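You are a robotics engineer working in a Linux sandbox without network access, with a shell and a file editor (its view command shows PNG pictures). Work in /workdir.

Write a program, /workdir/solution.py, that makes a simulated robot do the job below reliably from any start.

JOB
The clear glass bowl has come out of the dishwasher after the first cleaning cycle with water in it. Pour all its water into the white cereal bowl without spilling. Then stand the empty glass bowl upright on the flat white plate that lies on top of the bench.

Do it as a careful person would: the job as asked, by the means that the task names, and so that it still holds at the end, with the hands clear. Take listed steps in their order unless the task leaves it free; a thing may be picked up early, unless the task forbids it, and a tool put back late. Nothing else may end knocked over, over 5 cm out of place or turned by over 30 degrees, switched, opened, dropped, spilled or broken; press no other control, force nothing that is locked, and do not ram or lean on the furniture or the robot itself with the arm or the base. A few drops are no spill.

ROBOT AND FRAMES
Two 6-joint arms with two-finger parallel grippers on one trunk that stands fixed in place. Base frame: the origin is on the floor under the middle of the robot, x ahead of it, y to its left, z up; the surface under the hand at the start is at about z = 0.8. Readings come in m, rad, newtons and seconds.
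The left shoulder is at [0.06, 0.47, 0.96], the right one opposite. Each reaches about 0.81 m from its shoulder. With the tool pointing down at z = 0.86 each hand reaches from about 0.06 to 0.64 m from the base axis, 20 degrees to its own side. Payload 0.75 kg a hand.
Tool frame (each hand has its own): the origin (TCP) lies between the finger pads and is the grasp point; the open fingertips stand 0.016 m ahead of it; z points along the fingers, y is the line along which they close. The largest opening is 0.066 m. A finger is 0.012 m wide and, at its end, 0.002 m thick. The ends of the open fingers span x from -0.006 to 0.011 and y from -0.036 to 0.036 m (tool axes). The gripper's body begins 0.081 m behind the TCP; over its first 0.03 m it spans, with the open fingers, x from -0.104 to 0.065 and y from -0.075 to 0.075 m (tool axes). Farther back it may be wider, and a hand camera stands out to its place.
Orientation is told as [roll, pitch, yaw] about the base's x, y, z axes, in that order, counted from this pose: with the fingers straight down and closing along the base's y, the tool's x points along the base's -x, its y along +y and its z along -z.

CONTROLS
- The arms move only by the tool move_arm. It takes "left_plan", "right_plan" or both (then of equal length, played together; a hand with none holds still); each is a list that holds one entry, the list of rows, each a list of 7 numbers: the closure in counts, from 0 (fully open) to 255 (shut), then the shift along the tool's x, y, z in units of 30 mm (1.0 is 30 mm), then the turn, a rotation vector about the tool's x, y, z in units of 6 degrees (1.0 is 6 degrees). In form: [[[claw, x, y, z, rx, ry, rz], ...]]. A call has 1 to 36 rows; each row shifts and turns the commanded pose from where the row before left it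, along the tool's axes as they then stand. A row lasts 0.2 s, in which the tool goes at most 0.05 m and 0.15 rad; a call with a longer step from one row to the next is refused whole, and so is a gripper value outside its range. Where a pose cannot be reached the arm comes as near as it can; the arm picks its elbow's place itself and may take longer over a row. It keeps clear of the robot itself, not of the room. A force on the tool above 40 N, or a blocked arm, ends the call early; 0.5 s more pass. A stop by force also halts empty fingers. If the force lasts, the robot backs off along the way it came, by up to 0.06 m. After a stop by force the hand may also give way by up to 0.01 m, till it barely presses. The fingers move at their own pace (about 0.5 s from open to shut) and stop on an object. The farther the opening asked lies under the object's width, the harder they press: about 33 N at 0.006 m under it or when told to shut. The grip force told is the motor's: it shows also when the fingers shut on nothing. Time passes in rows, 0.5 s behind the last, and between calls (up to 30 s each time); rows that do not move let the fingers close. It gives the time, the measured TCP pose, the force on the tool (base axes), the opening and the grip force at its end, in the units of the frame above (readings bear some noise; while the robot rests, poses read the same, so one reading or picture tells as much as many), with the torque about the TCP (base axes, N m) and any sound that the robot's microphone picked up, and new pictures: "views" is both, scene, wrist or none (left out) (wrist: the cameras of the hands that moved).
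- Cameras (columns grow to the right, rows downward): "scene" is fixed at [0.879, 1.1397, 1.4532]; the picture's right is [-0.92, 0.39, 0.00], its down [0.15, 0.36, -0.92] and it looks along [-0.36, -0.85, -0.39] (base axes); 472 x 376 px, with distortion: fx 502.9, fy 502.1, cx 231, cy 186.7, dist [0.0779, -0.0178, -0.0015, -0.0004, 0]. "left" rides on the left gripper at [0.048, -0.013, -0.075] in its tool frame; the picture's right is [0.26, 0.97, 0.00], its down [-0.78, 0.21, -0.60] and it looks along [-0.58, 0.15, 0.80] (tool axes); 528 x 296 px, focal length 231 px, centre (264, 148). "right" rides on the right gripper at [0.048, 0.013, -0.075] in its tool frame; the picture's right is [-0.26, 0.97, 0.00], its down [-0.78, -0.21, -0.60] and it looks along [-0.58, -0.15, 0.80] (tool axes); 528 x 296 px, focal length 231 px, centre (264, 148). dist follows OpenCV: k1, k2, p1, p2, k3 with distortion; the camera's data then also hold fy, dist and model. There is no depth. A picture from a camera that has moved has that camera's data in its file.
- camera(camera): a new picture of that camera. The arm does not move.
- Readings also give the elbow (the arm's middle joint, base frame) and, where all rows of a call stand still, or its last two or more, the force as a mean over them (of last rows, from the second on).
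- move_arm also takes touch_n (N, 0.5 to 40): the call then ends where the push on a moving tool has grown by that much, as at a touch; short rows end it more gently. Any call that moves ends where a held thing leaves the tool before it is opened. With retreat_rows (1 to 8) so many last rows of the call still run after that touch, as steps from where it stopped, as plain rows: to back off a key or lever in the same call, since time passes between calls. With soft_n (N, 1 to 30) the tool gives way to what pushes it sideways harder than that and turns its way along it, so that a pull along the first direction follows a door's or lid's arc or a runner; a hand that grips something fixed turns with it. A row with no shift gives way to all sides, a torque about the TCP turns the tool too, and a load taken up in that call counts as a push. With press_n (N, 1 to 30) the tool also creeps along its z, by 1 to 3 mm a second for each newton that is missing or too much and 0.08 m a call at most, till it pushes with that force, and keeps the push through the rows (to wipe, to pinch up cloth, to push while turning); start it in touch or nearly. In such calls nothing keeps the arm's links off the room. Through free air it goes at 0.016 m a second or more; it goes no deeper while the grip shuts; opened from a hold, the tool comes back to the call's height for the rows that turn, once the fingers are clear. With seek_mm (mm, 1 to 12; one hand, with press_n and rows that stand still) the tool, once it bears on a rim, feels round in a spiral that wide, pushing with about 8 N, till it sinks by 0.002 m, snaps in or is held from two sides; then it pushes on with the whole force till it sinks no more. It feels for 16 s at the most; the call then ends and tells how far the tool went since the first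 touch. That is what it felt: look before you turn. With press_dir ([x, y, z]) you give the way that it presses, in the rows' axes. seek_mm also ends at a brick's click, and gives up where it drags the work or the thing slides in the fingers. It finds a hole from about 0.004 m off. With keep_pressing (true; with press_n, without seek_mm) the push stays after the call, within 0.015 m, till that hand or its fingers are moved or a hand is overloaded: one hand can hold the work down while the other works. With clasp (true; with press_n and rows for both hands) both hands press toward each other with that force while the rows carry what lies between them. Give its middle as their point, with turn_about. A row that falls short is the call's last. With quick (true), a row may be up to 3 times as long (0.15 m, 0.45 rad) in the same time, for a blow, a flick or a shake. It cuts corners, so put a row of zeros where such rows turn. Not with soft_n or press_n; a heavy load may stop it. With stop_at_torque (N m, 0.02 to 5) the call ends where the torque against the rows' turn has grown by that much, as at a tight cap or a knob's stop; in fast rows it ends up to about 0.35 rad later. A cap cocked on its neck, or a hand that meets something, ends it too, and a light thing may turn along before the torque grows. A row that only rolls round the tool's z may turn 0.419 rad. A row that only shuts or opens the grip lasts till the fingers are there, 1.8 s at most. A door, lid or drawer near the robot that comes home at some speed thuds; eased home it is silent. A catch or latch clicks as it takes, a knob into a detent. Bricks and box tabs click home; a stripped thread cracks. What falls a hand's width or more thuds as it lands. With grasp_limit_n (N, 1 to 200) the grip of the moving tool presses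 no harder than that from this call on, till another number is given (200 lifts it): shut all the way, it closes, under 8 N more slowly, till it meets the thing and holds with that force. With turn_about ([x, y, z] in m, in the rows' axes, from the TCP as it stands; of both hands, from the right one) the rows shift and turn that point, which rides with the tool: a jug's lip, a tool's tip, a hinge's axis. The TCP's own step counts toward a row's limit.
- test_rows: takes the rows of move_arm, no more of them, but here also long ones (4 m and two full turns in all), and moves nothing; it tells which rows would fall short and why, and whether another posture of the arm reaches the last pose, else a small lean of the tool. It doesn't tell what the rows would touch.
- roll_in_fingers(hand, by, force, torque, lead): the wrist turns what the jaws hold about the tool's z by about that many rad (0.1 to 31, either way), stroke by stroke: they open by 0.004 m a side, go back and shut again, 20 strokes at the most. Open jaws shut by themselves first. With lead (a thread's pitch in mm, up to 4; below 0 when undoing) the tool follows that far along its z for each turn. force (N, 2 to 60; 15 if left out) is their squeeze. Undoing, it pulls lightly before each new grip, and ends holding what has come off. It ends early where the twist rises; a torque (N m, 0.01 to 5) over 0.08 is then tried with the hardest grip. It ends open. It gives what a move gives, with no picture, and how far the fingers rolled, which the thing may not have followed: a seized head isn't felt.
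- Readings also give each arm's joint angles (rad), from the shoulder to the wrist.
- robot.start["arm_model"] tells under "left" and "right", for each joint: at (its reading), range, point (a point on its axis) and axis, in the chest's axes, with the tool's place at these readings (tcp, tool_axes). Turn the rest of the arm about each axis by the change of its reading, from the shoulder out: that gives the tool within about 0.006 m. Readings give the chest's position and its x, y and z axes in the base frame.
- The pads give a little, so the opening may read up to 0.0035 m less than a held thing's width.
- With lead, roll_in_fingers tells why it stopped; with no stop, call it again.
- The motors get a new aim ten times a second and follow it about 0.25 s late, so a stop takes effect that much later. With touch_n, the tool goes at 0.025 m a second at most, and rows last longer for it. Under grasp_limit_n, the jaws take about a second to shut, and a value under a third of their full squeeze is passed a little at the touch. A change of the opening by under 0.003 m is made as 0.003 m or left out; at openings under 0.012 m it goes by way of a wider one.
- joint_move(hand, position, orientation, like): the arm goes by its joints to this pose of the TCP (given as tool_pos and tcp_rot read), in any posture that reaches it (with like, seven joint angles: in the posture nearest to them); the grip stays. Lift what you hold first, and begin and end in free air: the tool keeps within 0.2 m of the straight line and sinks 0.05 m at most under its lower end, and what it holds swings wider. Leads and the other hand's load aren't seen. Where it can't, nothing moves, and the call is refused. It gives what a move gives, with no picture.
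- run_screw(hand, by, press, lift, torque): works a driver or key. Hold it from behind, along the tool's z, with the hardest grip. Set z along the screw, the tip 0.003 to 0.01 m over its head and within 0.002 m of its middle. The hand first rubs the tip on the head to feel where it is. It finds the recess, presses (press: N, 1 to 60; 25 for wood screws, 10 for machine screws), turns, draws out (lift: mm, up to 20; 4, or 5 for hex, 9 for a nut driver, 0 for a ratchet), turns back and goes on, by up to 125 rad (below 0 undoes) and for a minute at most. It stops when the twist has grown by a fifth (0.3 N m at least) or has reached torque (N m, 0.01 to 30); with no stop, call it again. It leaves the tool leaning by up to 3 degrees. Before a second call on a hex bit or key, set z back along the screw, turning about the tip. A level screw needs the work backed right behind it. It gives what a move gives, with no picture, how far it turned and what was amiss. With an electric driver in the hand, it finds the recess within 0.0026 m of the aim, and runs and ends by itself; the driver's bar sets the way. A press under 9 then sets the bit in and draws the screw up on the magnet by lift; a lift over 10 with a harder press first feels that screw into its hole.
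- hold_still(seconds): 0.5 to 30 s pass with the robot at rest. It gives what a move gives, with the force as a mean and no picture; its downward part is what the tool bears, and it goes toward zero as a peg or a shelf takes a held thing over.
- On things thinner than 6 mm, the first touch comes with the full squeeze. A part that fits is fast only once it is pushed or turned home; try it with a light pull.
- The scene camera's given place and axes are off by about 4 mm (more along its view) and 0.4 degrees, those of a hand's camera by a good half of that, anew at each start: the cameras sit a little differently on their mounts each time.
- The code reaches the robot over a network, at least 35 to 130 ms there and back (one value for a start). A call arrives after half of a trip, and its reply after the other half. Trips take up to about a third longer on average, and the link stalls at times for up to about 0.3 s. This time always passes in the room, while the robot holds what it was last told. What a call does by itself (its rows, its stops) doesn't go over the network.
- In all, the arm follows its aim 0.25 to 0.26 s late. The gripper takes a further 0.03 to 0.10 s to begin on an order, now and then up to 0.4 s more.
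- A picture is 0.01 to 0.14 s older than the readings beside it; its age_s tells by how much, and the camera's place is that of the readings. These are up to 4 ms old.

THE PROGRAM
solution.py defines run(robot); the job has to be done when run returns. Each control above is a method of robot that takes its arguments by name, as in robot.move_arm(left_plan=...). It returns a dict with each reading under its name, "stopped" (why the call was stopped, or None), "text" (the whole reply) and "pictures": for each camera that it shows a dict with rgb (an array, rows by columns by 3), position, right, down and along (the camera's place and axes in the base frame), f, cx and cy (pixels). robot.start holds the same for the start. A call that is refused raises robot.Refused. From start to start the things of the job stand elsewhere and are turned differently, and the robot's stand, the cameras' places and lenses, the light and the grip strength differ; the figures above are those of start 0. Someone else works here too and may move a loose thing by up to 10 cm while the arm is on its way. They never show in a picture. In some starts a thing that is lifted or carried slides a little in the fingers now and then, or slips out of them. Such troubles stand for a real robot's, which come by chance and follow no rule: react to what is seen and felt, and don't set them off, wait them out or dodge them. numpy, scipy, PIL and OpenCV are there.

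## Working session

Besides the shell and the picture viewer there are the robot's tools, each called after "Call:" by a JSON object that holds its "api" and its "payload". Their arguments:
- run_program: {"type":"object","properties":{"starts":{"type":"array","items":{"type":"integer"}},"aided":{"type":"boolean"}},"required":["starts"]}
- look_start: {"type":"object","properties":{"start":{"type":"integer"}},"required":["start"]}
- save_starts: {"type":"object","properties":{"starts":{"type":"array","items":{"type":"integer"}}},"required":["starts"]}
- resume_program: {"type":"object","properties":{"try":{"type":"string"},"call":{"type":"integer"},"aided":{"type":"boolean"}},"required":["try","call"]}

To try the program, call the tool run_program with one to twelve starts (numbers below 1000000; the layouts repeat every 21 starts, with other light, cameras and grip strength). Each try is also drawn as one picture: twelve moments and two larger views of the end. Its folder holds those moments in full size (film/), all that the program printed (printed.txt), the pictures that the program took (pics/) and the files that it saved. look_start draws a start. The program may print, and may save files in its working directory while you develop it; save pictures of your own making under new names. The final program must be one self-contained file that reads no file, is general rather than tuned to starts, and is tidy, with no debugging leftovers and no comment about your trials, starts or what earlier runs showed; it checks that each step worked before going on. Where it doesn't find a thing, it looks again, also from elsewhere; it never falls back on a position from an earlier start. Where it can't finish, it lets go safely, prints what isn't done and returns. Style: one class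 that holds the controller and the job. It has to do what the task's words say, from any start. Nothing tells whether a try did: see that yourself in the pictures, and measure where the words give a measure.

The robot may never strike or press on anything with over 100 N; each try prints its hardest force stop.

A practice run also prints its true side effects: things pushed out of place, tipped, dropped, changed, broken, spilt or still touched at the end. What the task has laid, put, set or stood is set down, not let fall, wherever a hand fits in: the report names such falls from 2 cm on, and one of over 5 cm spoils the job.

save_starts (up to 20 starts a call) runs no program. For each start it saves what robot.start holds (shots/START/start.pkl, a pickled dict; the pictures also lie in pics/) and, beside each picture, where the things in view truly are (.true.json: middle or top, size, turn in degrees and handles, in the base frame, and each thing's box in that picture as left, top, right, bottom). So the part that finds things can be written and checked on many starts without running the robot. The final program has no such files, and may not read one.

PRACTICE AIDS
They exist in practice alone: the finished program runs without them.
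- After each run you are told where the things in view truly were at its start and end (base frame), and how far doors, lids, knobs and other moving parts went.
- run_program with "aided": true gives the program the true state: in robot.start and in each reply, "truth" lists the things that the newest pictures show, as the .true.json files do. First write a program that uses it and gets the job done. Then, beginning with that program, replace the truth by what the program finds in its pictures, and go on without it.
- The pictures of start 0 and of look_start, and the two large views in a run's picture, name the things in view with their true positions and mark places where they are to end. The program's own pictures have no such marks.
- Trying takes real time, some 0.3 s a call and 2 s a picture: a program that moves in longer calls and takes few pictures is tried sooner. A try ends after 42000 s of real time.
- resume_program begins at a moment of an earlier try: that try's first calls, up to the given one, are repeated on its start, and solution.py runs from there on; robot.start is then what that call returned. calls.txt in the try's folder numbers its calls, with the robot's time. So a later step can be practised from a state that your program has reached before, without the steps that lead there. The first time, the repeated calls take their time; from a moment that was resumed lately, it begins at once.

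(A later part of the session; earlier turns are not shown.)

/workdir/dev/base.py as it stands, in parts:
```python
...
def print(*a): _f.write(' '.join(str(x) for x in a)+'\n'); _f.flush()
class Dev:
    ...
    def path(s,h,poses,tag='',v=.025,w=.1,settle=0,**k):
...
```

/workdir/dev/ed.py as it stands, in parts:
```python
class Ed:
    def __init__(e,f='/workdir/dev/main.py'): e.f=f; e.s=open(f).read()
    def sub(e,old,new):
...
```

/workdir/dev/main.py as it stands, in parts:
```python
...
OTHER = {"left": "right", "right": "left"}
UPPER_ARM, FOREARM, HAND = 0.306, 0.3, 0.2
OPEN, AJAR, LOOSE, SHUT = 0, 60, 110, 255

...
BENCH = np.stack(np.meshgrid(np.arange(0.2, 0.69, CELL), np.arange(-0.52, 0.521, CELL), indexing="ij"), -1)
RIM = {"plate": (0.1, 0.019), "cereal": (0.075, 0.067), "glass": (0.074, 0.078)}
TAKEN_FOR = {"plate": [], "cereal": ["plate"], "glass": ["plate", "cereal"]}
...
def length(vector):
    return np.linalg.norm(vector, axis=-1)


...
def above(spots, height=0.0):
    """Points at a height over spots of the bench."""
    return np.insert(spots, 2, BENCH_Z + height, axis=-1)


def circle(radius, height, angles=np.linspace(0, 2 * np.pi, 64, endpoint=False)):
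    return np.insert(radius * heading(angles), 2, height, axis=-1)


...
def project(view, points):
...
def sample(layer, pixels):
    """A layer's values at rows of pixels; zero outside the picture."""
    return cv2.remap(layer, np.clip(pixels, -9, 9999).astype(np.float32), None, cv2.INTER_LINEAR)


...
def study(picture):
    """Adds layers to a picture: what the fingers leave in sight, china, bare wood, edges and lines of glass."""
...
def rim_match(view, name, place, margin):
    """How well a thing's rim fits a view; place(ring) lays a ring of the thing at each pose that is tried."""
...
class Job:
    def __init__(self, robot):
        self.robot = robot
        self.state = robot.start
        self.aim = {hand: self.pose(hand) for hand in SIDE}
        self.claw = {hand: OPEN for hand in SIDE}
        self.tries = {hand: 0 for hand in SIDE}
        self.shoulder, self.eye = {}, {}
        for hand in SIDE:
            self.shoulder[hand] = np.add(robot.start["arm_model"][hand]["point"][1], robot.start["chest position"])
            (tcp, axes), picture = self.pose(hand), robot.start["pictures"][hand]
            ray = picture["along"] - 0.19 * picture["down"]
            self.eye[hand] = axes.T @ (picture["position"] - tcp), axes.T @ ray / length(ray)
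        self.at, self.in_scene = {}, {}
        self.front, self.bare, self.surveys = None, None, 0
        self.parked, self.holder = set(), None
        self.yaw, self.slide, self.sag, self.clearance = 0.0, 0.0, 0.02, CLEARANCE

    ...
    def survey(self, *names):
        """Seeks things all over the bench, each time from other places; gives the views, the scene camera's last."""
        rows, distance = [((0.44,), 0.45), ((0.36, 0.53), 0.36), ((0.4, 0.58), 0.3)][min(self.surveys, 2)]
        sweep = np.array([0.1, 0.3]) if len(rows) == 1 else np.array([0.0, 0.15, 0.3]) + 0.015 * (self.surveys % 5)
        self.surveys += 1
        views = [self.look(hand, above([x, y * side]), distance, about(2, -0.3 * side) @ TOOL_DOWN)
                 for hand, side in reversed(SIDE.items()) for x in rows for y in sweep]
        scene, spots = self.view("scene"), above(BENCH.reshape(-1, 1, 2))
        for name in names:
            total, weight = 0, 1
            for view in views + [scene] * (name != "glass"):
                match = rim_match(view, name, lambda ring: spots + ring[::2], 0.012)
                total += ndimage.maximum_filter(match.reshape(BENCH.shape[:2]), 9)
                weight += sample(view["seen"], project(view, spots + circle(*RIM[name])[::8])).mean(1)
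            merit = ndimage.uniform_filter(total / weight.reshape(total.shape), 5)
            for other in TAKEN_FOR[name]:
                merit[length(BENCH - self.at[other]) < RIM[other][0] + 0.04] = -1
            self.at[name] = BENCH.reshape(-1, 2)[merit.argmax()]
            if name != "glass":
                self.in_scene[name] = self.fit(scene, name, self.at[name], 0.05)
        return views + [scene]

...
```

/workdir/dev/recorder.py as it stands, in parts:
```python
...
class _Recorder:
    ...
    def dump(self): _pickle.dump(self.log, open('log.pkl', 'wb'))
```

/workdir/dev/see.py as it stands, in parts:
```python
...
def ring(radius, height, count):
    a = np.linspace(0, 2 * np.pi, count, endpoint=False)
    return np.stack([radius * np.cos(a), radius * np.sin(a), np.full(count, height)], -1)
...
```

```bash
cd /workdir; cut -c1-200 runs/031_start1052/calls.txt; echo; cut -c1-200 runs/031_start1057/calls.txt
```

```text
1 1.3 s move_arm
2 2.7 s move_arm
3 4.7 s move_arm
4 6.1 s move_arm
5 8.2 s move_arm
6 10.2 s move_arm
7 10.3 s camera
8 13.7 s move_arm
9 13.9 s camera
10 16.9 s move_arm
11 18.5 s move_arm
12 19.3 s move_arm
13 21.3 s move_arm
14 22.1 s move_arm
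15 23.4 s move_arm
16 25.0 s move_arm
17 27.0 s move_arm
18 29.7 s move_arm
19 37.6 s move_arm
20 39.5 s move_arm
21 44.9 s move_arm
22 47.5 s move_arm
23 49.6 s move_arm
24 50.8 s move_arm
25 52.9 s move_arm
26 54.3 s move_arm
27 57.1 s move_arm
28 59.7 s move_arm
29 59.8 s camera
30 65.0 s move_arm
31 66.7 s move_arm
32 68.7 s move_arm
33 70.1 s move_arm
34 78.2 s move_arm
35 78.9 s move_arm
36 81.1 s move_arm
37 82.9 s move_arm
38 86.1 s move_arm
39 87.5 s move_arm
40 89.3 s move_arm
41 91.1 s move_arm
42 94.2 s move_arm
43 96.3 s move_arm
44 98.2 s move_arm
45 101.4 s move_arm
46 102.8 s move_arm
47 104.6 s move_arm
48 104.7 s camera
49 107.3 s move_arm
50 113.5 s move_arm
51 115.0 s move_arm
52 121.4 s move_arm
53 123.4 s move_arm
54 125.3 s move_arm
55 128.5 s move_arm
56 129.9 s move_arm
57 131.5 s move_arm
58 134.3 s move_arm
59 137.0 s move_arm
60 139.0 s move_arm
61 140.8 s move_arm
62 144.0 s move_arm
63 145.4 s move_arm
64 147.0 s move_arm
65 147.1 s camera
66 150.8 s move_arm
67 157.3 s move_arm
68 159.0 s move_arm
69 160.0 s move_arm
70 162.1 s move_arm
71 162.8 s move_arm
72 164.2 s move_arm
73 165.7 s move_arm
74 170.1 s move_arm
75 173.0 s move_arm
76 174.1 s move_arm
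77 176.3 s move_arm
78 177.6 s move_arm
79 177.8 s camera
80 180.4 s move_arm

1 2.0 s move_arm
2 3.3 s move_arm
3 5.3 s move_arm
4 6.8 s move_arm
5 9.1 s move_arm
6 11.1 s move_arm
7 11.2 s camera
8 14.4 s move_arm
9 14.5 s camera
10 17.3 s move_arm
11 19.0 s move_arm
12 19.9 s move_arm
13 22.1 s move_arm
14 23.3 s move_arm
15 24.9 s move_arm
16 27.3 s move_arm
17 29.7 s move_arm
18 30.8 s move_arm
19 33.0 s move_arm
20 33.1 s camera
21 34.6 s move_arm
22 36.5 s move_arm
23 37.3 s move_arm
24 39.4 s move_arm
25 40.2 s move_arm
26 41.5 s move_arm
27 43.1 s move_arm
28 44.7 s move_arm
29 47.8 s move_arm
30 55.7 s move_arm
31 57.6 s move_arm
32 63.4 s move_arm
33 65.4 s move_arm
34 67.8 s move_arm
35 69.0 s move_arm
36 71.1 s move_arm
37 72.5 s move_arm
38 75.8 s move_arm
39 77.7 s move_arm
40 77.9 s camera
41 83.2 s move_arm
42 84.8 s move_arm
43 85.7 s move_arm
44 87.8 s move_arm
45 88.5 s move_arm
46 89.9 s move_arm
47 91.5 s move_arm
48 96.1 s move_arm
49 98.8 s move_arm
50 100.0 s move_arm
51 102.1 s move_arm
52 103.5 s move_arm
53 103.7 s camera
54 106.4 s move_arm
```

View /workdir/runs/031_start1052/film.png

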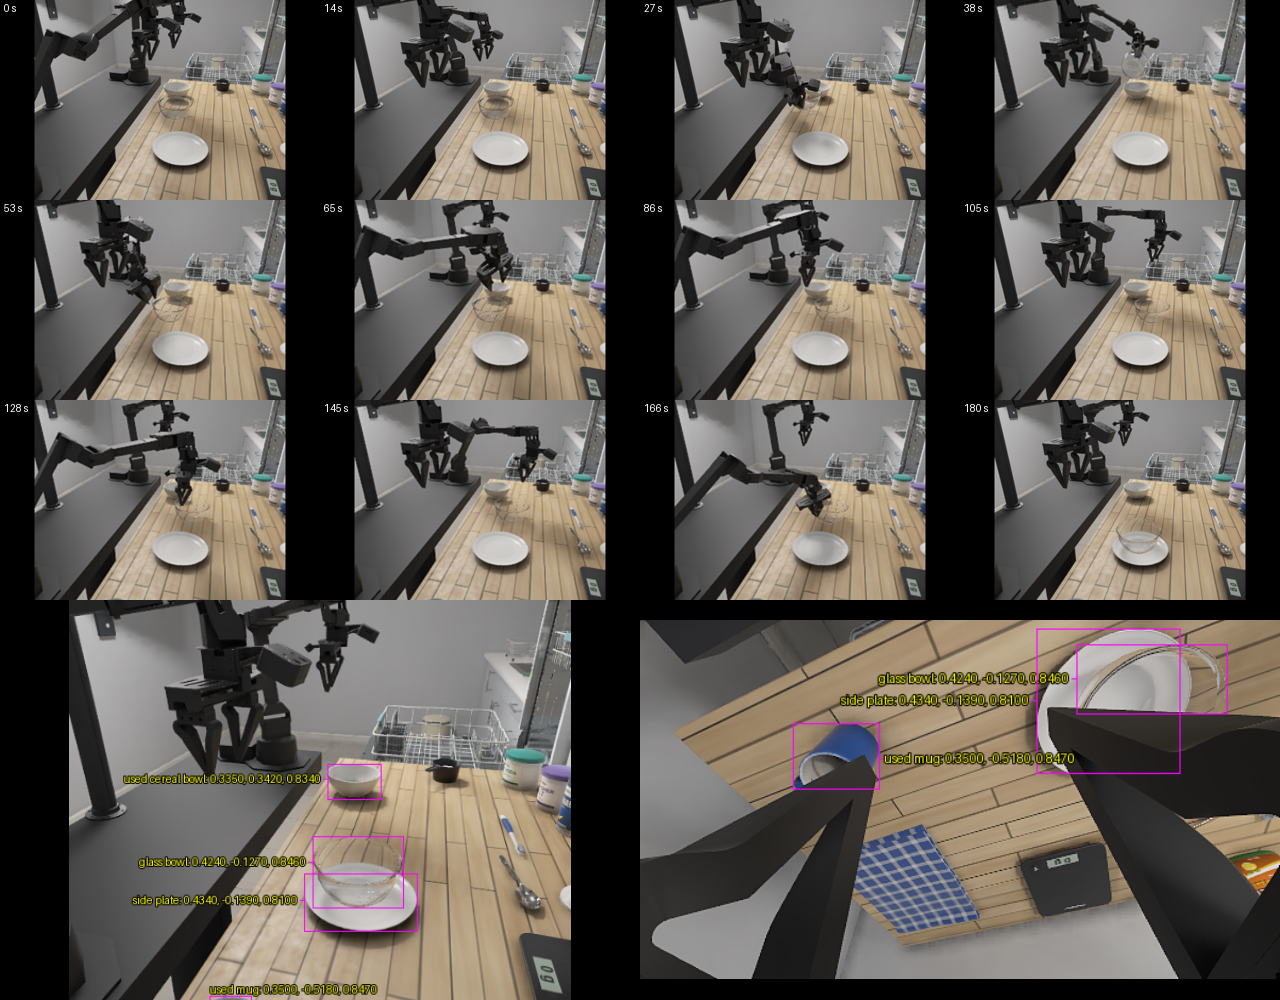

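```bash
cd /workdir; cat dev/viz.py | head -40; python3 - <<'E'
import cv2,glob,numpy as np,os
def mont(files,out,cols=5,w=330):
    ims=[]
    for f in files:
        im=cv2.imread(f); h=int(w*296/528); im=cv2.resize(im,(w,h),interpolation=cv2.INTER_AREA)
        cv2.putText(im,os.path.basename(f)[:-4],(3,14),0,0.5,(0,255,255),1); ims.append(im)
    while len(ims)%cols: ims.append(np.zeros_like(ims[0]))
    cv2.imwrite(out,np.vstack([np.hstack(ims[i:i+cols]) for i in range(0,len(ims),cols)]))
fs=sorted(glob.glob('runs/031_start1052/pics/*.png'))
fs=[f for f in fs if 32<=int(os.path.basename(f)[:3])<=92 and 'scene' not in f]
mont(fs,'dev/m1052.png')
fs=sorted(glob.glob('runs/031_start1057/pics/*.png'))
fs=[f for f in fs if 9<=int(os.path.basename(f)[:3])<=45 and 'scene' not in f]
mont(fs,'dev/m1057.png')
E
```

```text
import numpy as np, cv2
def project(p,P):
    d=np.asarray(P,float)-p['position']
    z=d@p['along']; x=d@p['right']/z; y=d@p['down']/z
    if 'dist' in p:
        k1,k2,p1,p2,k3=p['dist']; r=x*x+y*y; g=1+k1*r+k2*r*r+k3*r**3
        x,y=x*g+2*p1*x*y+p2*(r+2*x*x), y*g+p1*(r+2*y*y)+2*p2*x*y
    uv=np.stack([p['f']*x+p['cx'],p.get('fy',p['f'])*y+p['cy']],-1)
    uv[z<0.01]=np.nan
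    return uv
def circ(c,r,z,n=60):
    a=np.linspace(0,2*np.pi,n,endpoint=False)
    return np.stack([c[0]+r*np.cos(a),c[1]+r*np.sin(a),np.full(n,z)],-1)
def dots(im,uv,k,col):
    for u,v in uv:
        if np.isfinite(u) and abs(u)<5000 and abs(v)<5000: cv2.circle(im,(int(round((u)*k-.5)),int(round((v)*k-.5))),1,col,-1)
def overlay(p,tr,k=2):
    im=cv2.resize(p['rgb'],None,fx=k,fy=k,interpolation=cv2.INTER_CUBIC)
    for n,t in tr.items():
        if n in('glass bowl','used cereal bowl','side plate'):
            dots(im,project(p,circ(t['centre'],t['size'][0]/2,t['foot_top_z'][1])),k,(255,0,0))
    return im
def grid(ims,n):
    h=max(i.shape[0] for i in ims);w=max(i.shape[1] for i in ims)
    ims=[np.pad(i,((0,h-i.shape[0]),(0,w-i.shape[1]),(0,0))) for i in ims]
    while len(ims)%n: ims.append(np.zeros_like(ims[0]))
    return np.vstack([np.hstack(ims[i:i+n]) for i in range(0,len(ims),n)])
def save(f,im): cv2.imwrite(f,im[:,:,::-1])
```

View /workdir/dev/m1052.png

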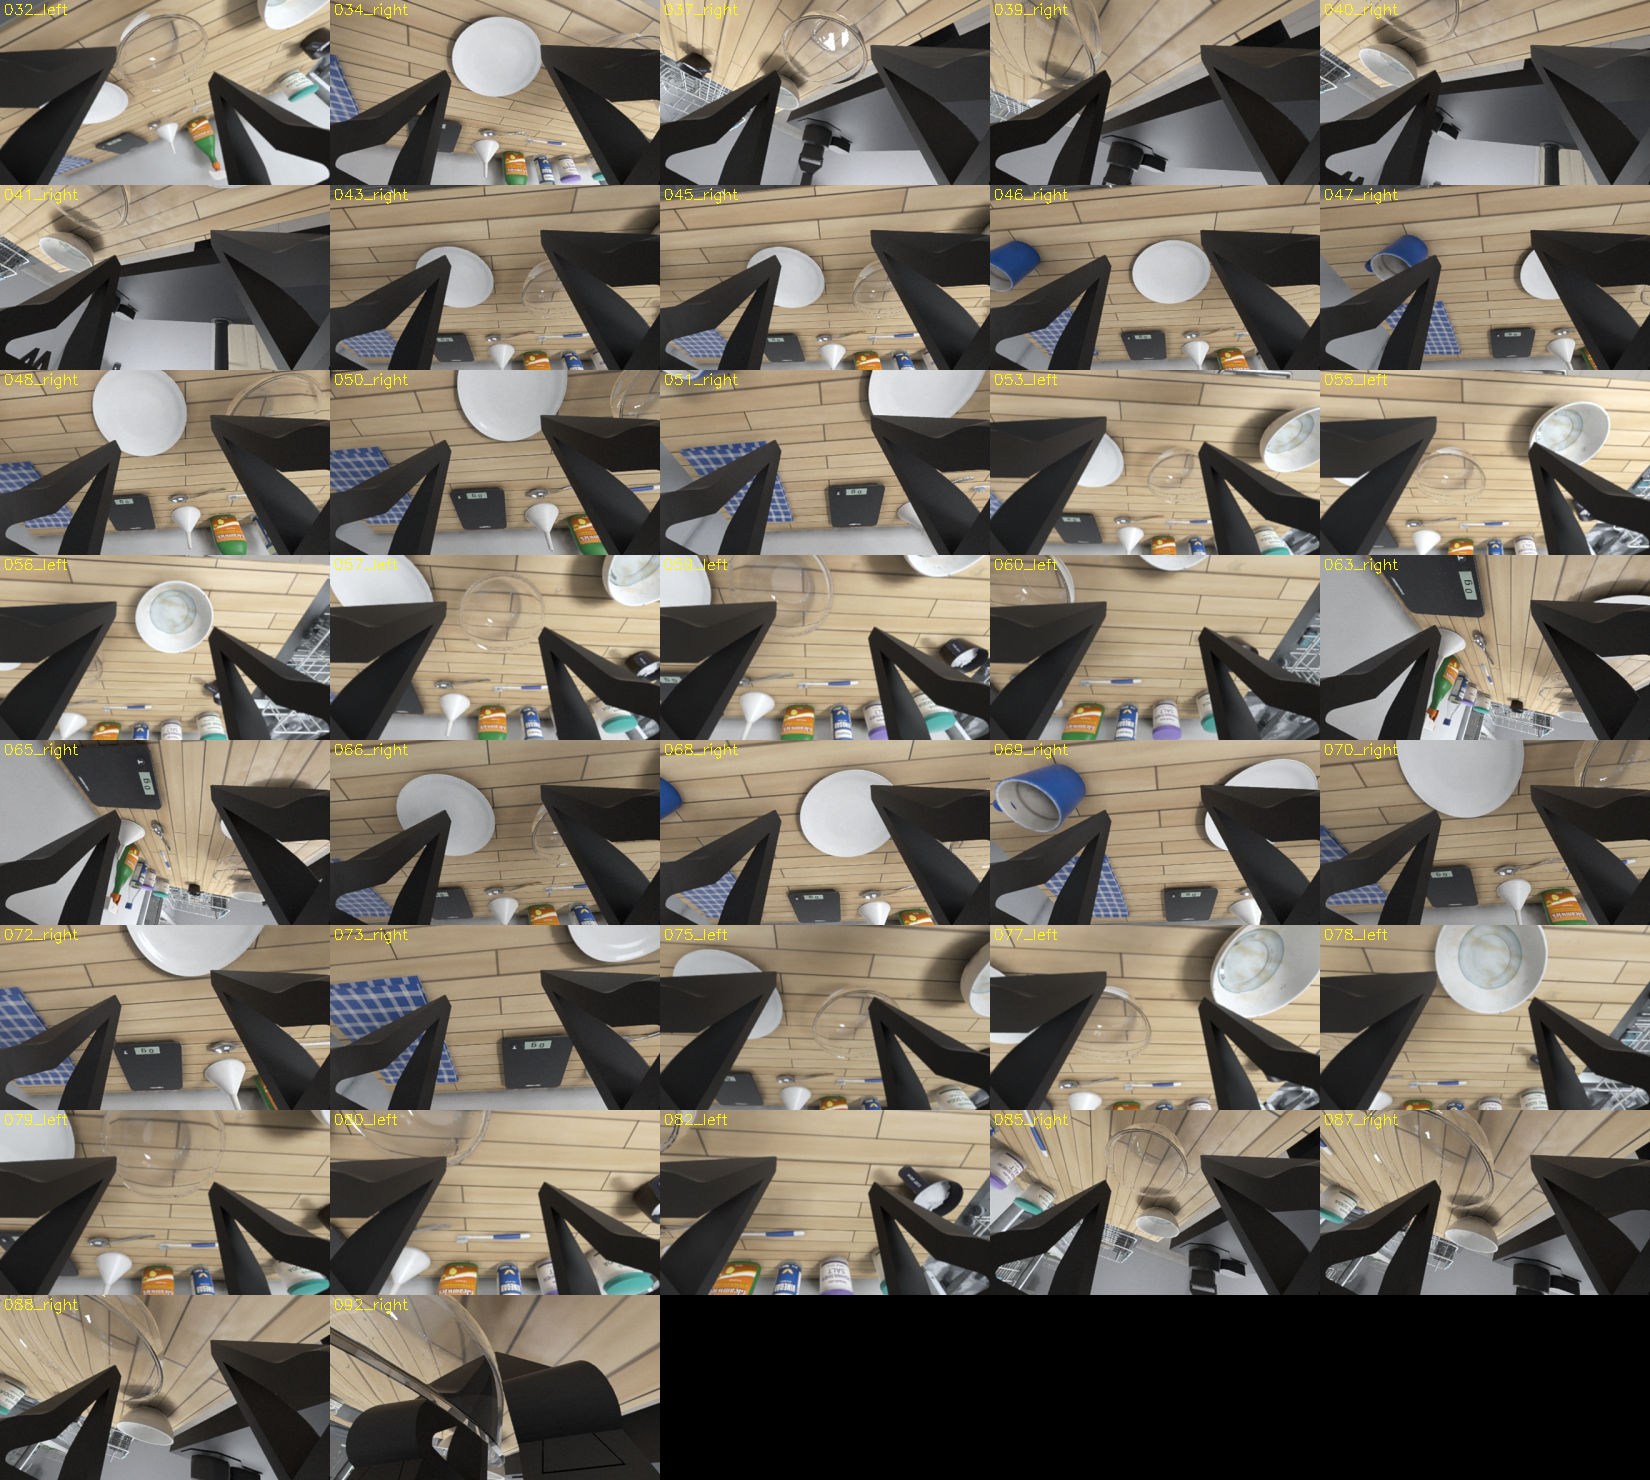

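View /workdir/dev/m1057.png

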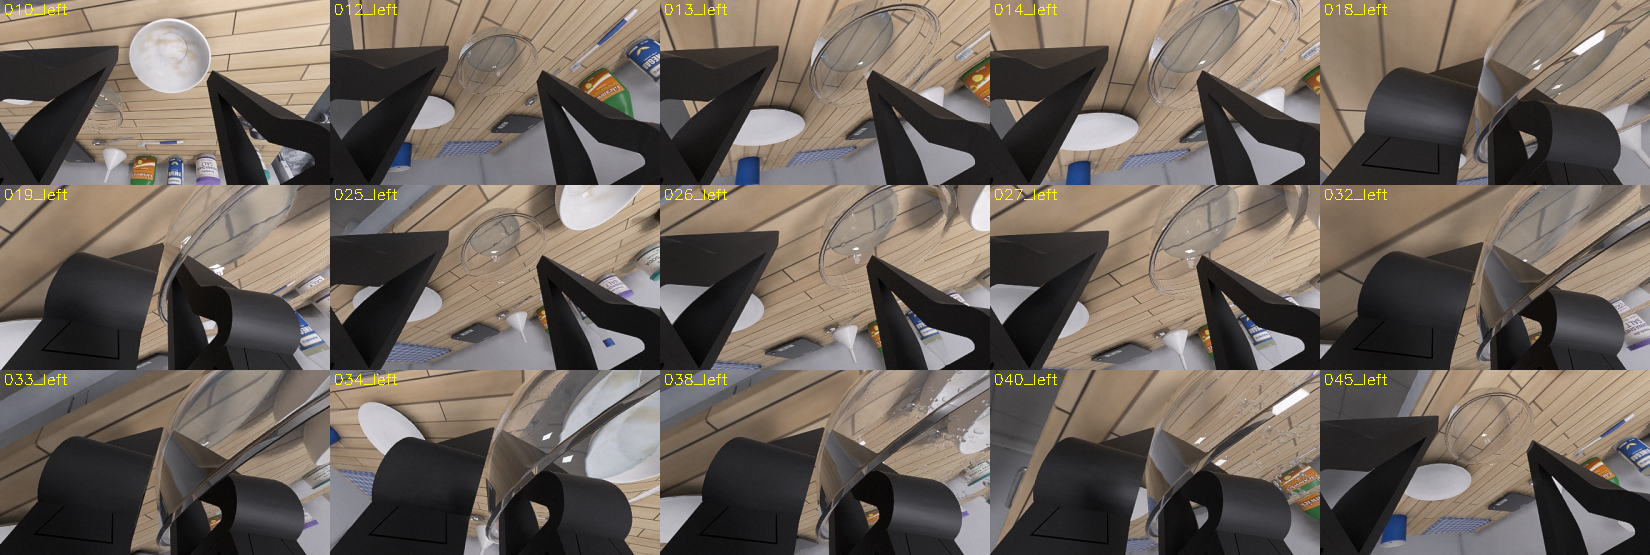

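```bash
cd /workdir; cat > dev/endcheck.py <<'E'
import cv2,glob,numpy as np,os,sys,json
sys.path.insert(0,'/workdir/dev')
import main as M
def load(f):
    j=json.load(open(f[:-4]+'.json'))
    p={k:(np.array(v) if isinstance(v,list) else v) for k,v in j.items()}
    p['rgb']=cv2.imread(f)[:,:,::-1].copy(); return p
if __name__=='__main__':
    rows=[]
    for d in sorted(glob.glob('/workdir/runs/'+sys.argv[1]+'_*')):
        fs=sorted(glob.glob(d+'/pics/*.png'))
        wr=[f for f in fs if 'scene' not in f]; sc=[f for f in fs if 'scene' in f]
        a=cv2.resize(cv2.imread(wr[-1])[:200,130:430],(300,200))
        s0=cv2.imread(sc[0]); s1=cv2.imread(sc[-1])
        b=cv2.resize(s1[100:376,80:440],(261,200),interpolation=cv2.INTER_AREA)
        im=np.hstack([a,b]); cv2.putText(im,d[-4:],(3,16),0,0.6,(0,255,255),2); rows.append(im)
    while len(rows)%3: rows.append(np.zeros_like(rows[0]))
    cv2.imwrite('/workdir/dev/end.png',np.vstack([np.hstack(rows[i:i+3]) for i in range(0,len(rows),3)]))
E
python3 dev/endcheck.py 031; cat runs/031_start1052/pics/053_left.json; ls runs/031_start1052/pics | sed -n 1,3p
```

```text
{"position": [0.2006, 0.0279, 1.124], "right": [0.0355, 0.9994, 0.0078], "down": [0.7973, -0.0331, 0.6027], "along": [0.6025, -0.0152, -0.7979], "f": 231.3, "cx": 264.0, "cy": 148.0, "age_s": 0.107}000_left.json
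000_left.png
000_right.json
```

View /workdir/dev/end.png

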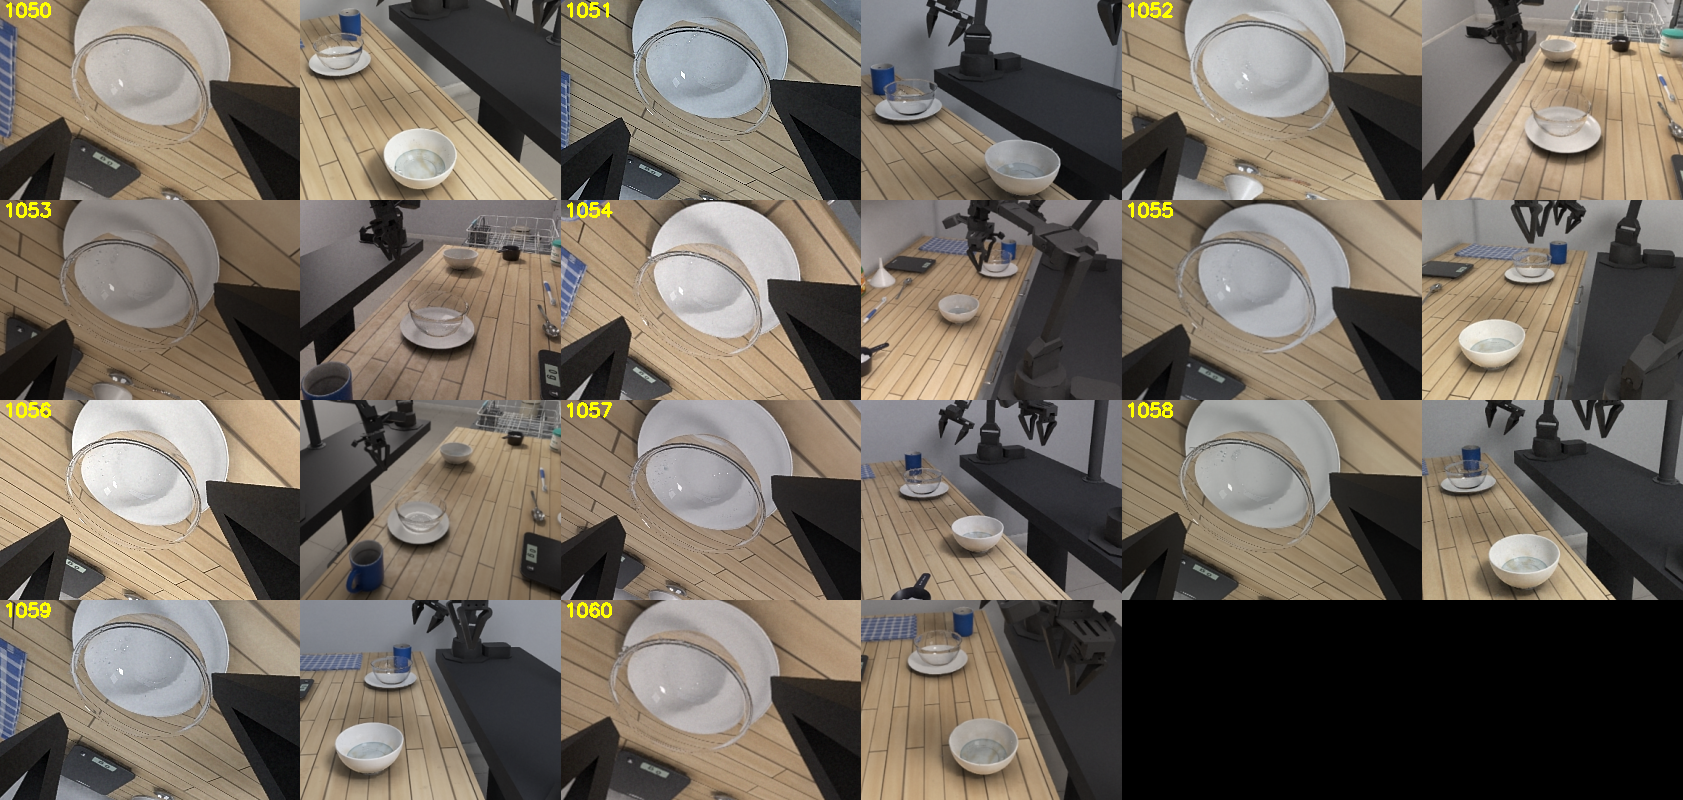

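```bash
cd /workdir; cat > dev/s1052.py <<'E'
import sys,glob,os,numpy as np,cv2
sys.path.insert(0,'/workdir/dev')
import main as M
from endcheck import load
from scipy import ndimage
d='/workdir/runs/031_start1052/pics/'
def merit(ids):
    fs=[f for f in sorted(glob.glob(d+'*.png')) if int(os.path.basename(f)[:3]) in ids and 'scene' not in f]
    views=[M.study(load(f)) for f in fs]
    spots=M.above(M.BENCH.reshape(-1,1,2)); total,weight=0,1; per=[]
    for v in views:
        m=M.rim_match(v,'glass',lambda ring:spots+ring[::2],0.012)
        mm=ndimage.maximum_filter(m.reshape(M.BENCH.shape[:2]),9)
        w=M.sample(v['seen'],M.project(v,spots+M.circle(*M.RIM['glass'])[::8])).mean(1).reshape(mm.shape)
        total=total+mm; weight=weight+w; per.append((mm,w))
    me=ndimage.uniform_filter(total/weight,5)
    for c,r in (((0.434,-0.139),0.14),((0.335,0.342),0.115)): me[M.length(M.BENCH-c)<r]=-1
    out=me.copy()
    for k in range(3):
        i=np.unravel_index(me.argmax(),me.shape); print(M.BENCH[i].round(3),me[i].round(3),'w',weight[i].round(2),[(round(float(a[i]),2),round(float(b[i]),1)) for a,b in per])
        me[M.length(M.BENCH-M.BENCH[i])<0.07]=-1
    return out
a=merit(range(43,61)); print(); b=merit(range(66,83))
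im=np.vstack([a[::-1,::-1],b[::-1,::-1]])
cv2.imwrite('/workdir/dev/merit.png',cv2.resize(cv2.applyColorMap(np.clip(im*255/0.25,0,255).astype(np.uint8),cv2.COLORMAP_JET),None,fx=4,fy=4))
E
python3 dev/s1052.py
```

```text
[ 0.67  -0.225] 0.379 w 3.69 [(0.09, 0.2), (0.09, 0.1), (0.13, 0.5), (0.25, 0.6), (0.05, 0.1), (0.17, 0.2), (0.21, 0.1), (0.31, 0.5), (0.23, 0.2), (0.0, 0.0), (0.1, 0.0), (0.01, 0.0), (0.0, 0.0)]
[0.425 0.105] 0.336 w 6.75 [(0.18, 0.6), (0.21, 0.6), (0.05, 0.1), (0.07, 0.2), (0.24, 0.4), (0.09, 0.1), (0.0, 0.0), (0.26, 0.6), (0.41, 1.0), (0.14, 0.4), (0.37, 1.0), (0.21, 0.5), (0.13, 0.1)]
[0.55 0.49] 0.295 w 2.43 [(0.0, 0.0), (0.0, 0.0), (0.0, 0.0), (0.0, 0.0), (0.0, 0.0), (0.0, 0.0), (0.0, 0.0), (0.03, 0.1), (0.2, 0.4), (0.22, 0.3), (0.03, 0.0), (0.05, 0.1), (0.17, 0.5)]

[0.425 0.1  ] 0.354 w 3.88 [(0.2, 0.4), (0.05, 0.0), (0.0, 0.0), (0.1, 0.1), (0.0, 0.0), (0.0, 0.0), (0.32, 0.8), (0.26, 0.6), (0.03, 0.0), (0.21, 0.6), (0.15, 0.2), (0.11, 0.1)]
[ 0.67  -0.205] 0.331 w 4.14 [(0.11, 0.2), (0.17, 0.8), (0.21, 0.9), (0.09, 0.0), (0.19, 0.6), (0.06, 0.1), (0.26, 0.5), (0.11, 0.0), (0.0, 0.0), (0.1, 0.0), (0.0, 0.0), (0.0, 0.0)]
[ 0.43 -0.4 ] 0.23 w 2.5 [(0.03, 0.0), (0.04, 0.2), (0.3, 0.8), (0.03, 0.0), (0.07, 0.1), (0.11, 0.4), (0.0, 0.0), (0.0, 0.0), (0.0, 0.0), (0.0, 0.0), (0.0, 0.0), (0.0, 0.0)]
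```

View /workdir/dev/merit.png

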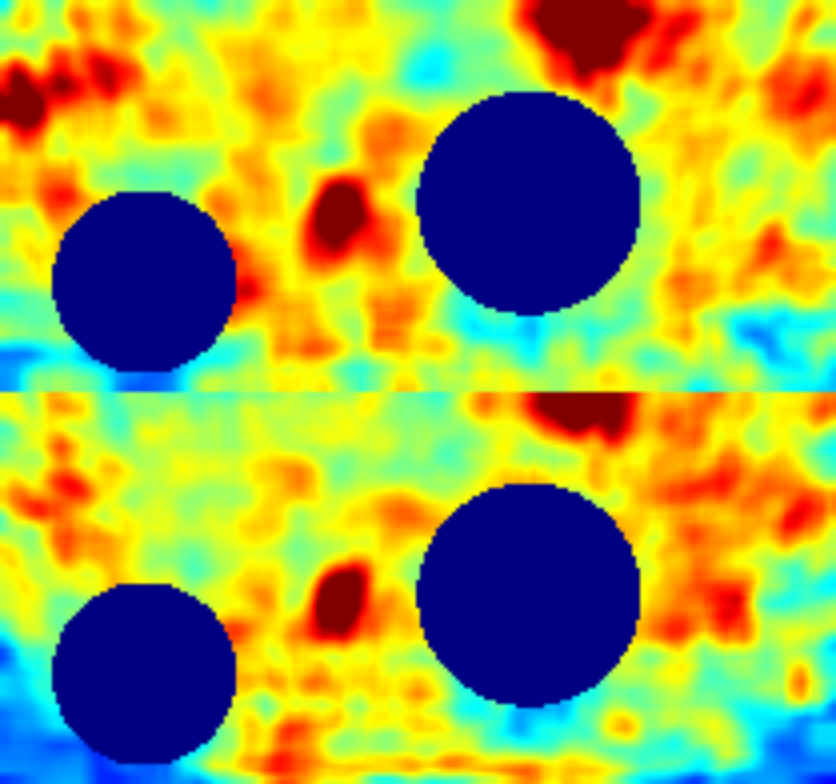

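```bash
cd /workdir; nproc; cat > dev/smargin.py <<'E'
import sys,glob,os,numpy as np,cv2,pickle
sys.path.insert(0,'/workdir/dev')
import main as M
from endcheck import load
from scipy import ndimage
from multiprocessing import Pool
cv2.setNumThreads(1)
def maps(views,scene):
    spots=M.above(M.BENCH.reshape(-1,1,2)); out={}
    for name in M.RIM:
        total,weight=0,1
        for v in views+[scene]*(name!='glass'):
            m=M.rim_match(v,name,lambda ring:spots+ring[::2],0.012)
            total=total+ndimage.maximum_filter(m.reshape(M.BENCH.shape[:2]),9)
            weight=weight+M.sample(v['seen'],M.project(v,spots+M.circle(*M.RIM[name])[::8])).mean(1)
        out[name]=ndimage.uniform_filter(total/weight.reshape(total.shape),5)
    return out
def one(d):
    fs=sorted(glob.glob(d+'/pics/*.png'))[3:]
    k=[i for i,f in enumerate(fs) if 'scene' in f][0]
    views=[M.study(load(f)) for f in fs[:k]]; scene=M.study(load(fs[k]))
    return d,maps(views,scene)
if __name__=='__main__':
    ds=sum([sorted(glob.glob('/workdir/runs/'+r+'_*')) for r in sys.argv[1:]],[])
    with Pool(4) as p: res=p.map(one,ds)
    pickle.dump(res,open('/workdir/dev/smaps.pkl','wb'))
    for d,mp in res:
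        line=os.path.basename(d)
        for prior in (0,1):
            at={}
            for name in M.RIM:
                me=mp[name]-prior*np.maximum(M.length(M.BENCH)-0.6,0)
                for o in M.TAKEN_FOR[name]: me[M.length(M.BENCH-at[o])<M.RIM[o][0]+0.04]=-1
                i=np.unravel_index(me.argmax(),me.shape); at[name]=M.BENCH[i]; top=me[i]
                me[M.length(M.BENCH-at[name])<0.07]=-1
                j=np.unravel_index(me.argmax(),me.shape)
                if name=='glass': line+=f" | glass {at[name].round(2)} {top:.2f} vs {me[j]:.2f} {M.BENCH[j].round(2)}"
                else: line+=f" {name[0]} r{M.length(at[name]):.2f} {top:.2f}/{me[j]:.2f}"
        print(line)
E
python3 dev/smargin.py 028 029 030 031
```

```text
2
028_start10 p r0.59 0.64/0.28 c r0.40 0.62/0.23 | glass [ 0.36 -0.1 ] 0.33 vs 0.30 [ 0.31 -0.04] p r0.59 0.64/0.28 c r0.40 0.62/0.23 | glass [ 0.36 -0.1 ] 0.33 vs 0.30 [ 0.31 -0.04]
028_start11 p r0.58 0.68/0.30 c r0.52 0.66/0.21 | glass [0.56 0.01] 0.35 vs 0.24 [ 0.68 -0.2 ] p r0.58 0.68/0.30 c r0.52 0.66/0.21 | glass [0.56 0.01] 0.35 vs 0.20 [0.48 0.36]
028_start16 p r0.54 0.66/0.28 c r0.52 0.48/0.24 | glass [0.43 0.04] 0.29 vs 0.24 [ 0.68 -0.18] p r0.54 0.66/0.28 c r0.52 0.48/0.24 | glass [0.43 0.04] 0.29 vs 0.22 [0.31 0.04]
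028_start17 p r0.54 0.66/0.31 c r0.42 0.63/0.26 | glass [0.42 0.01] 0.35 vs 0.24 [ 0.56 -0.43] p r0.54 0.66/0.31 c r0.42 0.63/0.26 | glass [0.42 0.01] 0.35 vs 0.22 [ 0.43 -0.06]
028_start18 p r0.56 0.69/0.26 c r0.43 0.63/0.33 | glass [ 0.43 -0.03] 0.36 vs 0.21 [0.56 0.43] p r0.56 0.69/0.26 c r0.43 0.63/0.33 | glass [ 0.43 -0.03] 0.36 vs 0.21 [ 0.45 -0.17]
028_start19 p r0.51 0.67/0.33 c r0.47 0.61/0.27 | glass [ 0.36 -0.03] 0.31 vs 0.22 [0.26 0.08] p r0.51 0.67/0.33 c r0.47 0.61/0.27 | glass [ 0.36 -0.03] 0.31 vs 0.22 [0.26 0.08]
028_start3 p r0.52 0.67/0.32 c r0.55 0.69/0.23 | glass [0.47 0.08] 0.39 vs 0.20 [0.51 0.21] p r0.52 0.67/0.32 c r0.55 0.69/0.23 | glass [0.47 0.08] 0.39 vs 0.20 [0.51 0.21]
028_start41 p r0.64 0.57/0.32 c r0.32 0.58/0.25 | glass [ 0.44 -0.18] 0.37 vs 0.22 [0.52 0.49] p r0.64 0.53/0.32 c r0.32 0.58/0.25 | glass [ 0.44 -0.18] 0.37 vs 0.19 [0.25 0.17]
028_start42 p r0.57 0.68/0.33 c r0.59 0.66/0.25 | glass [0.36 0.07] 0.40 vs 0.23 [ 0.48 -0.07] p r0.57 0.68/0.33 c r0.59 0.66/0.25 | glass [0.36 0.07] 0.40 vs 0.23 [ 0.48 -0.07]
028_start43 p r0.52 0.72/0.30 c r0.40 0.52/0.29 | glass [ 0.37 -0.07] 0.36 vs 0.21 [ 0.43 -0.02] p r0.52 0.72/0.30 c r0.40 0.52/0.29 | glass [ 0.37 -0.07] 0.36 vs 0.21 [ 0.43 -0.02]
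028_start51 p r0.48 0.73/0.34 c r0.50 0.67/0.25 | glass [0.43 0.03] 0.34 vs 0.27 [ 0.67 -0.16] p r0.48 0.73/0.34 c r0.50 0.67/0.25 | glass [0.43 0.03] 0.34 vs 0.20 [ 0.2  -0.03]
028_start8 p r0.54 0.74/0.36 c r0.55 0.68/0.26 | glass [0.44 0.06] 0.38 vs 0.21 [0.25 0.08] p r0.54 0.74/0.36 c r0.55 0.68/0.26 | glass [0.44 0.06] 0.38 vs 0.21 [0.25 0.08]
029_start13 p r0.51 0.65/0.29 c r0.55 0.66/0.23 | glass [0.45 0.08] 0.35 vs 0.25 [ 0.69 -0.24] p r0.51 0.65/0.29 c r0.55 0.66/0.23 | glass [0.45 0.08] 0.35 vs 0.19 [ 0.26 -0.36]
029_start43 p r0.52 0.72/0.30 c r0.40 0.52/0.29 | glass [ 0.37 -0.07] 0.35 vs 0.21 [ 0.59 -0.43] p r0.52 0.72/0.30 c r0.40 0.52/0.29 | glass [ 0.37 -0.07] 0.35 vs 0.20 [ 0.43 -0.02]
029_start46 p r0.49 0.59/0.26 c r0.43 0.60/0.24 | glass [ 0.31 -0.08] 0.37 vs 0.25 [0.56 0.52] p r0.49 0.59/0.26 c r0.43 0.60/0.24 | glass [ 0.31 -0.08] 0.37 vs 0.24 [0.2  0.04]
029_start48 p r0.57 0.71/0.36 c r0.51 0.63/0.29 | glass [ 0.44 -0.02] 0.33 vs 0.22 [ 0.25 -0.04] p r0.57 0.71/0.36 c r0.51 0.63/0.29 | glass [ 0.44 -0.02] 0.33 vs 0.22 [ 0.25 -0.04]
029_start49 p r0.52 0.69/0.32 c r0.54 0.64/0.26 | glass [0.56 0.09] 0.29 vs 0.23 [0.25 0.07] p r0.52 0.69/0.32 c r0.54 0.64/0.26 | glass [0.56 0.09] 0.29 vs 0.23 [0.25 0.07]
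029_start52 p r0.58 0.63/0.27 c r0.40 0.56/0.22 | glass [ 0.35 -0.1 ] 0.32 vs 0.30 [ 0.31 -0.04] p r0.58 0.63/0.27 c r0.40 0.56/0.22 | glass [ 0.35 -0.1 ] 0.32 vs 0.30 [ 0.31 -0.04]
029_start53 p r0.57 0.69/0.29 c r0.53 0.67/0.21 | glass [0.57 0.01] 0.33 vs 0.24 [ 0.67 -0.22] p r0.57 0.69/0.29 c r0.53 0.67/0.21 | glass [0.57 0.01] 0.33 vs 0.18 [ 0.2  -0.03]
029_start54 p r0.56 0.75/0.29 c r0.43 0.67/0.26 | glass [ 0.32 -0.04] 0.42 vs 0.25 [ 0.69 -0.24] p r0.56 0.75/0.29 c r0.43 0.67/0.26 | glass [ 0.32 -0.04] 0.42 vs 0.21 [ 0.42 -0.13]
029_start58 p r0.53 0.55/0.28 c r0.51 0.51/0.24 | glass [0.43 0.03] 0.28 vs 0.24 [ 0.69 -0.18] p r0.53 0.55/0.28 c r0.51 0.51/0.24 | glass [0.43 0.03] 0.28 vs 0.20 [0.31 0.03]
029_start60 p r0.57 0.67/0.29 c r0.43 0.67/0.28 | glass [ 0.43 -0.02] 0.35 vs 0.23 [0.56 0.45] p r0.57 0.67/0.29 c r0.43 0.67/0.28 | glass [ 0.43 -0.02] 0.35 vs 0.21 [0.38 0.03]
029_start62 p r0.61 0.54/0.30 c r0.31 0.64/0.32 | glass [ 0.44 -0.18] 0.37 vs 0.26 [0.66 0.52] p r0.61 0.53/0.30 c r0.31 0.64/0.32 | glass [ 0.44 -0.18] 0.37 vs 0.22 [0.2  0.15]
029_start64 p r0.54 0.62/0.29 c r0.39 0.51/0.27 | glass [ 0.38 -0.07] 0.38 vs 0.21 [ 0.23 -0.04] p r0.54 0.62/0.29 c r0.39 0.51/0.27 | glass [ 0.38 -0.07] 0.38 vs 0.21 [ 0.23 -0.04]
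030_start2 p r0.44 0.73/0.33 c r0.48 0.61/0.21 | glass [0.36 0.11] 0.39 vs 0.27 [ 0.66 -0.22] p r0.44 0.73/0.33 c r0.48 0.61/0.21 | glass [0.36 0.11] 0.39 vs 0.23 [0.31 0.07]
030_start3 p r0.52 0.67/0.32 c r0.55 0.68/0.23 | glass [0.47 0.08] 0.35 vs 0.20 [ 0.25 -0.06] p r0.52 0.67/0.32 c r0.55 0.68/0.23 | glass [0.47 0.08] 0.35 vs 0.20 [ 0.25 -0.06]
030_start52 p r0.58 0.63/0.27 c r0.40 0.56/0.22 | glass [ 0.35 -0.1 ] 0.31 vs 0.29 [ 0.31 -0.04] p r0.58 0.63/0.27 c r0.40 0.56/0.22 | glass [ 0.35 -0.1 ] 0.31 vs 0.29 [ 0.31 -0.04]
030_start58 p r0.53 0.55/0.28 c r0.51 0.52/0.24 | glass [0.43 0.03] 0.29 vs 0.24 [ 0.69 -0.18] p r0.53 0.55/0.28 c r0.51 0.52/0.24 | glass [0.43 0.03] 0.29 vs 0.20 [0.31 0.03]
030_start64 p r0.54 0.62/0.29 c r0.39 0.51/0.27 | glass [ 0.37 -0.07] 0.36 vs 0.20 [0.24 0.  ] p r0.54 0.62/0.29 c r0.39 0.51/0.27 | glass [ 0.37 -0.07] 0.36 vs 0.20 [0.24 0.  ]
030_start8 p r0.54 0.73/0.36 c r0.55 0.67/0.26 | glass [0.44 0.06] 0.36 vs 0.22 [ 0.41 -0.07] p r0.54 0.73/0.36 c r0.55 0.67/0.26 | glass [0.44 0.06] 0.36 vs 0.22 [ 0.41 -0.07]
031_start1050 p r0.54 0.70/0.32 c r0.58 0.69/0.27 | glass [0.37 0.07] 0.39 vs 0.23 [ 0.66 -0.33] p r0.54 0.70/0.32 c r0.58 0.69/0.27 | glass [0.37 0.07] 0.39 vs 0.23 [ 0.48 -0.07]
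031_start1051 p r0.52 0.64/0.33 c r0.40 0.48/0.31 | glass [ 0.37 -0.07] 0.39 vs 0.22 [0.53 0.46] p r0.52 0.64/0.33 c r0.40 0.48/0.31 | glass [ 0.37 -0.07] 0.39 vs 0.20 [ 0.23 -0.05]
031_start1052 p r0.44 0.65/0.25 c r0.47 0.62/0.23 | glass [0.35 0.11] 0.37 vs 0.29 [ 0.66 -0.22] p r0.44 0.65/0.25 c r0.47 0.62/0.23 | glass [0.35 0.11] 0.37 vs 0.23 [0.24 0.21]
031_start1053 p r0.52 0.69/0.30 c r0.57 0.67/0.24 | glass [0.46 0.08] 0.39 vs 0.21 [ 0.59 -0.42] p r0.52 0.69/0.30 c r0.57 0.67/0.24 | glass [0.46 0.08] 0.39 vs 0.20 [0.47 0.22]
031_start1054 p r0.50 0.57/0.25 c r0.43 0.60/0.22 | glass [ 0.3  -0.08] 0.41 vs 0.24 [0.2  0.04] p r0.50 0.57/0.25 c r0.43 0.60/0.22 | glass [ 0.3  -0.08] 0.41 vs 0.24 [0.2  0.04]
031_start1055 p r0.51 0.70/0.30 c r0.48 0.69/0.22 | glass [ 0.46 -0.01] 0.32 vs 0.25 [0.57 0.47] p r0.51 0.70/0.30 c r0.48 0.69/0.22 | glass [ 0.46 -0.01] 0.32 vs 0.21 [0.3  0.08]
031_start1056 p r0.56 0.71/0.30 c r0.50 0.64/0.25 | glass [ 0.44 -0.02] 0.32 vs 0.24 [0.25 0.07] p r0.56 0.71/0.30 c r0.50 0.64/0.25 | glass [ 0.44 -0.02] 0.32 vs 0.24 [0.25 0.07]
031_start1057 p r0.52 0.69/0.31 c r0.54 0.65/0.31 | glass [0.56 0.09] 0.31 vs 0.23 [0.25 0.06] p r0.52 0.69/0.31 c r0.54 0.65/0.31 | glass [0.56 0.09] 0.31 vs 0.23 [0.25 0.06]
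031_start1058 p r0.55 0.73/0.38 c r0.55 0.69/0.27 | glass [0.45 0.06] 0.38 vs 0.23 [ 0.57 -0.42] p r0.55 0.73/0.38 c r0.55 0.69/0.27 | glass [0.45 0.06] 0.38 vs 0.19 [0.5  0.18]
031_start1059 p r0.48 0.67/0.35 c r0.49 0.64/0.24 | glass [0.42 0.04] 0.32 vs 0.28 [ 0.66 -0.21] p r0.48 0.67/0.35 c r0.49 0.64/0.24 | glass [0.42 0.04] 0.32 vs 0.20 [ 0.42 -0.12]
031_start1060 p r0.57 0.58/0.30 c r0.41 0.65/0.25 | glass [ 0.33 -0.08] 0.30 vs 0.25 [0.64 0.5 ] p r0.57 0.58/0.30 c r0.41 0.65/0.25 | glass [ 0.33 -0.08] 0.30 vs 0.22 [ 0.2  -0.03]
```

```bash
cd /workdir; cp dev/main.py dev/main_031.py; python3 - <<'E'
s=open('dev/main.py').read()
def sub(a,b):
    global s
    assert s.count(a)==1,a
    s=s.replace(a,b)
sub("UPPER_ARM, FOREARM, HAND = 0.306, 0.3, 0.2\n","UPPER_ARM, FOREARM, HAND, EASY_REACH = 0.306, 0.3, 0.2, 0.6\n")
sub("        self.at, self.in_scene = {}, {}\n","        self.at, self.in_scene = {}, {}\n        self.doubt = {name: np.maximum(length(BENCH) - EASY_REACH, 0) for name in RIM}\n")
sub('''        """Seeks things all over the bench, each time from other places; gives the views, the scene camera's last."""
''','''        """Seeks things all over the bench, each time from other places; gives the views, the scene camera's last.

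        A spot counts for less if it is far to reach, or if the thing has been missed there.
        """
''')
sub("            merit = ndimage.uniform_filter(total / weight.reshape(total.shape), 5)\n",
"""            if name in self.at:
                self.doubt[name] += 0.06 * np.exp(-(length(BENCH - self.at[name]) / 0.07) ** 2)
            merit = ndimage.uniform_filter(total / weight.reshape(total.shape), 5) - self.doubt[name]
""")
open('dev/main.py','w').write(s)
E
cat > dev/s1052b.py <<'E'
import sys,glob,os,numpy as np
sys.path.insert(0,'/workdir/dev')
import main as M
from endcheck import load
d='/workdir/runs/031_start1052/pics/'
j=M.Job.__new__(M.Job); j.surveys=1
j.at={'plate':np.array([0.434,-0.139]),'cereal':np.array([0.335,0.342]),'glass':np.array([0.33,0.07])}
j.doubt={n:np.maximum(M.length(M.BENCH)-M.EASY_REACH,0) for n in M.RIM}
fs=[f for f in sorted(glob.glob(d+'*.png')) if 45<=int(os.path.basename(f)[:3])<=60]
it=iter(fs); j.look=lambda *a: M.study(load(next(it))); j.view=lambda c: M.study(load(d+'061_scene.png'))
j.survey('glass'); print(len(fs),j.at['glass'])
E
python3 dev/s1052b.py; cp dev/main.py solution.py; awk 'length>120' solution.py; python3 -m pyflakes solution.py 2>&1 | head
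```

```text
12 [0.425 0.1  ]
python3.13: No module named pyflakes
```

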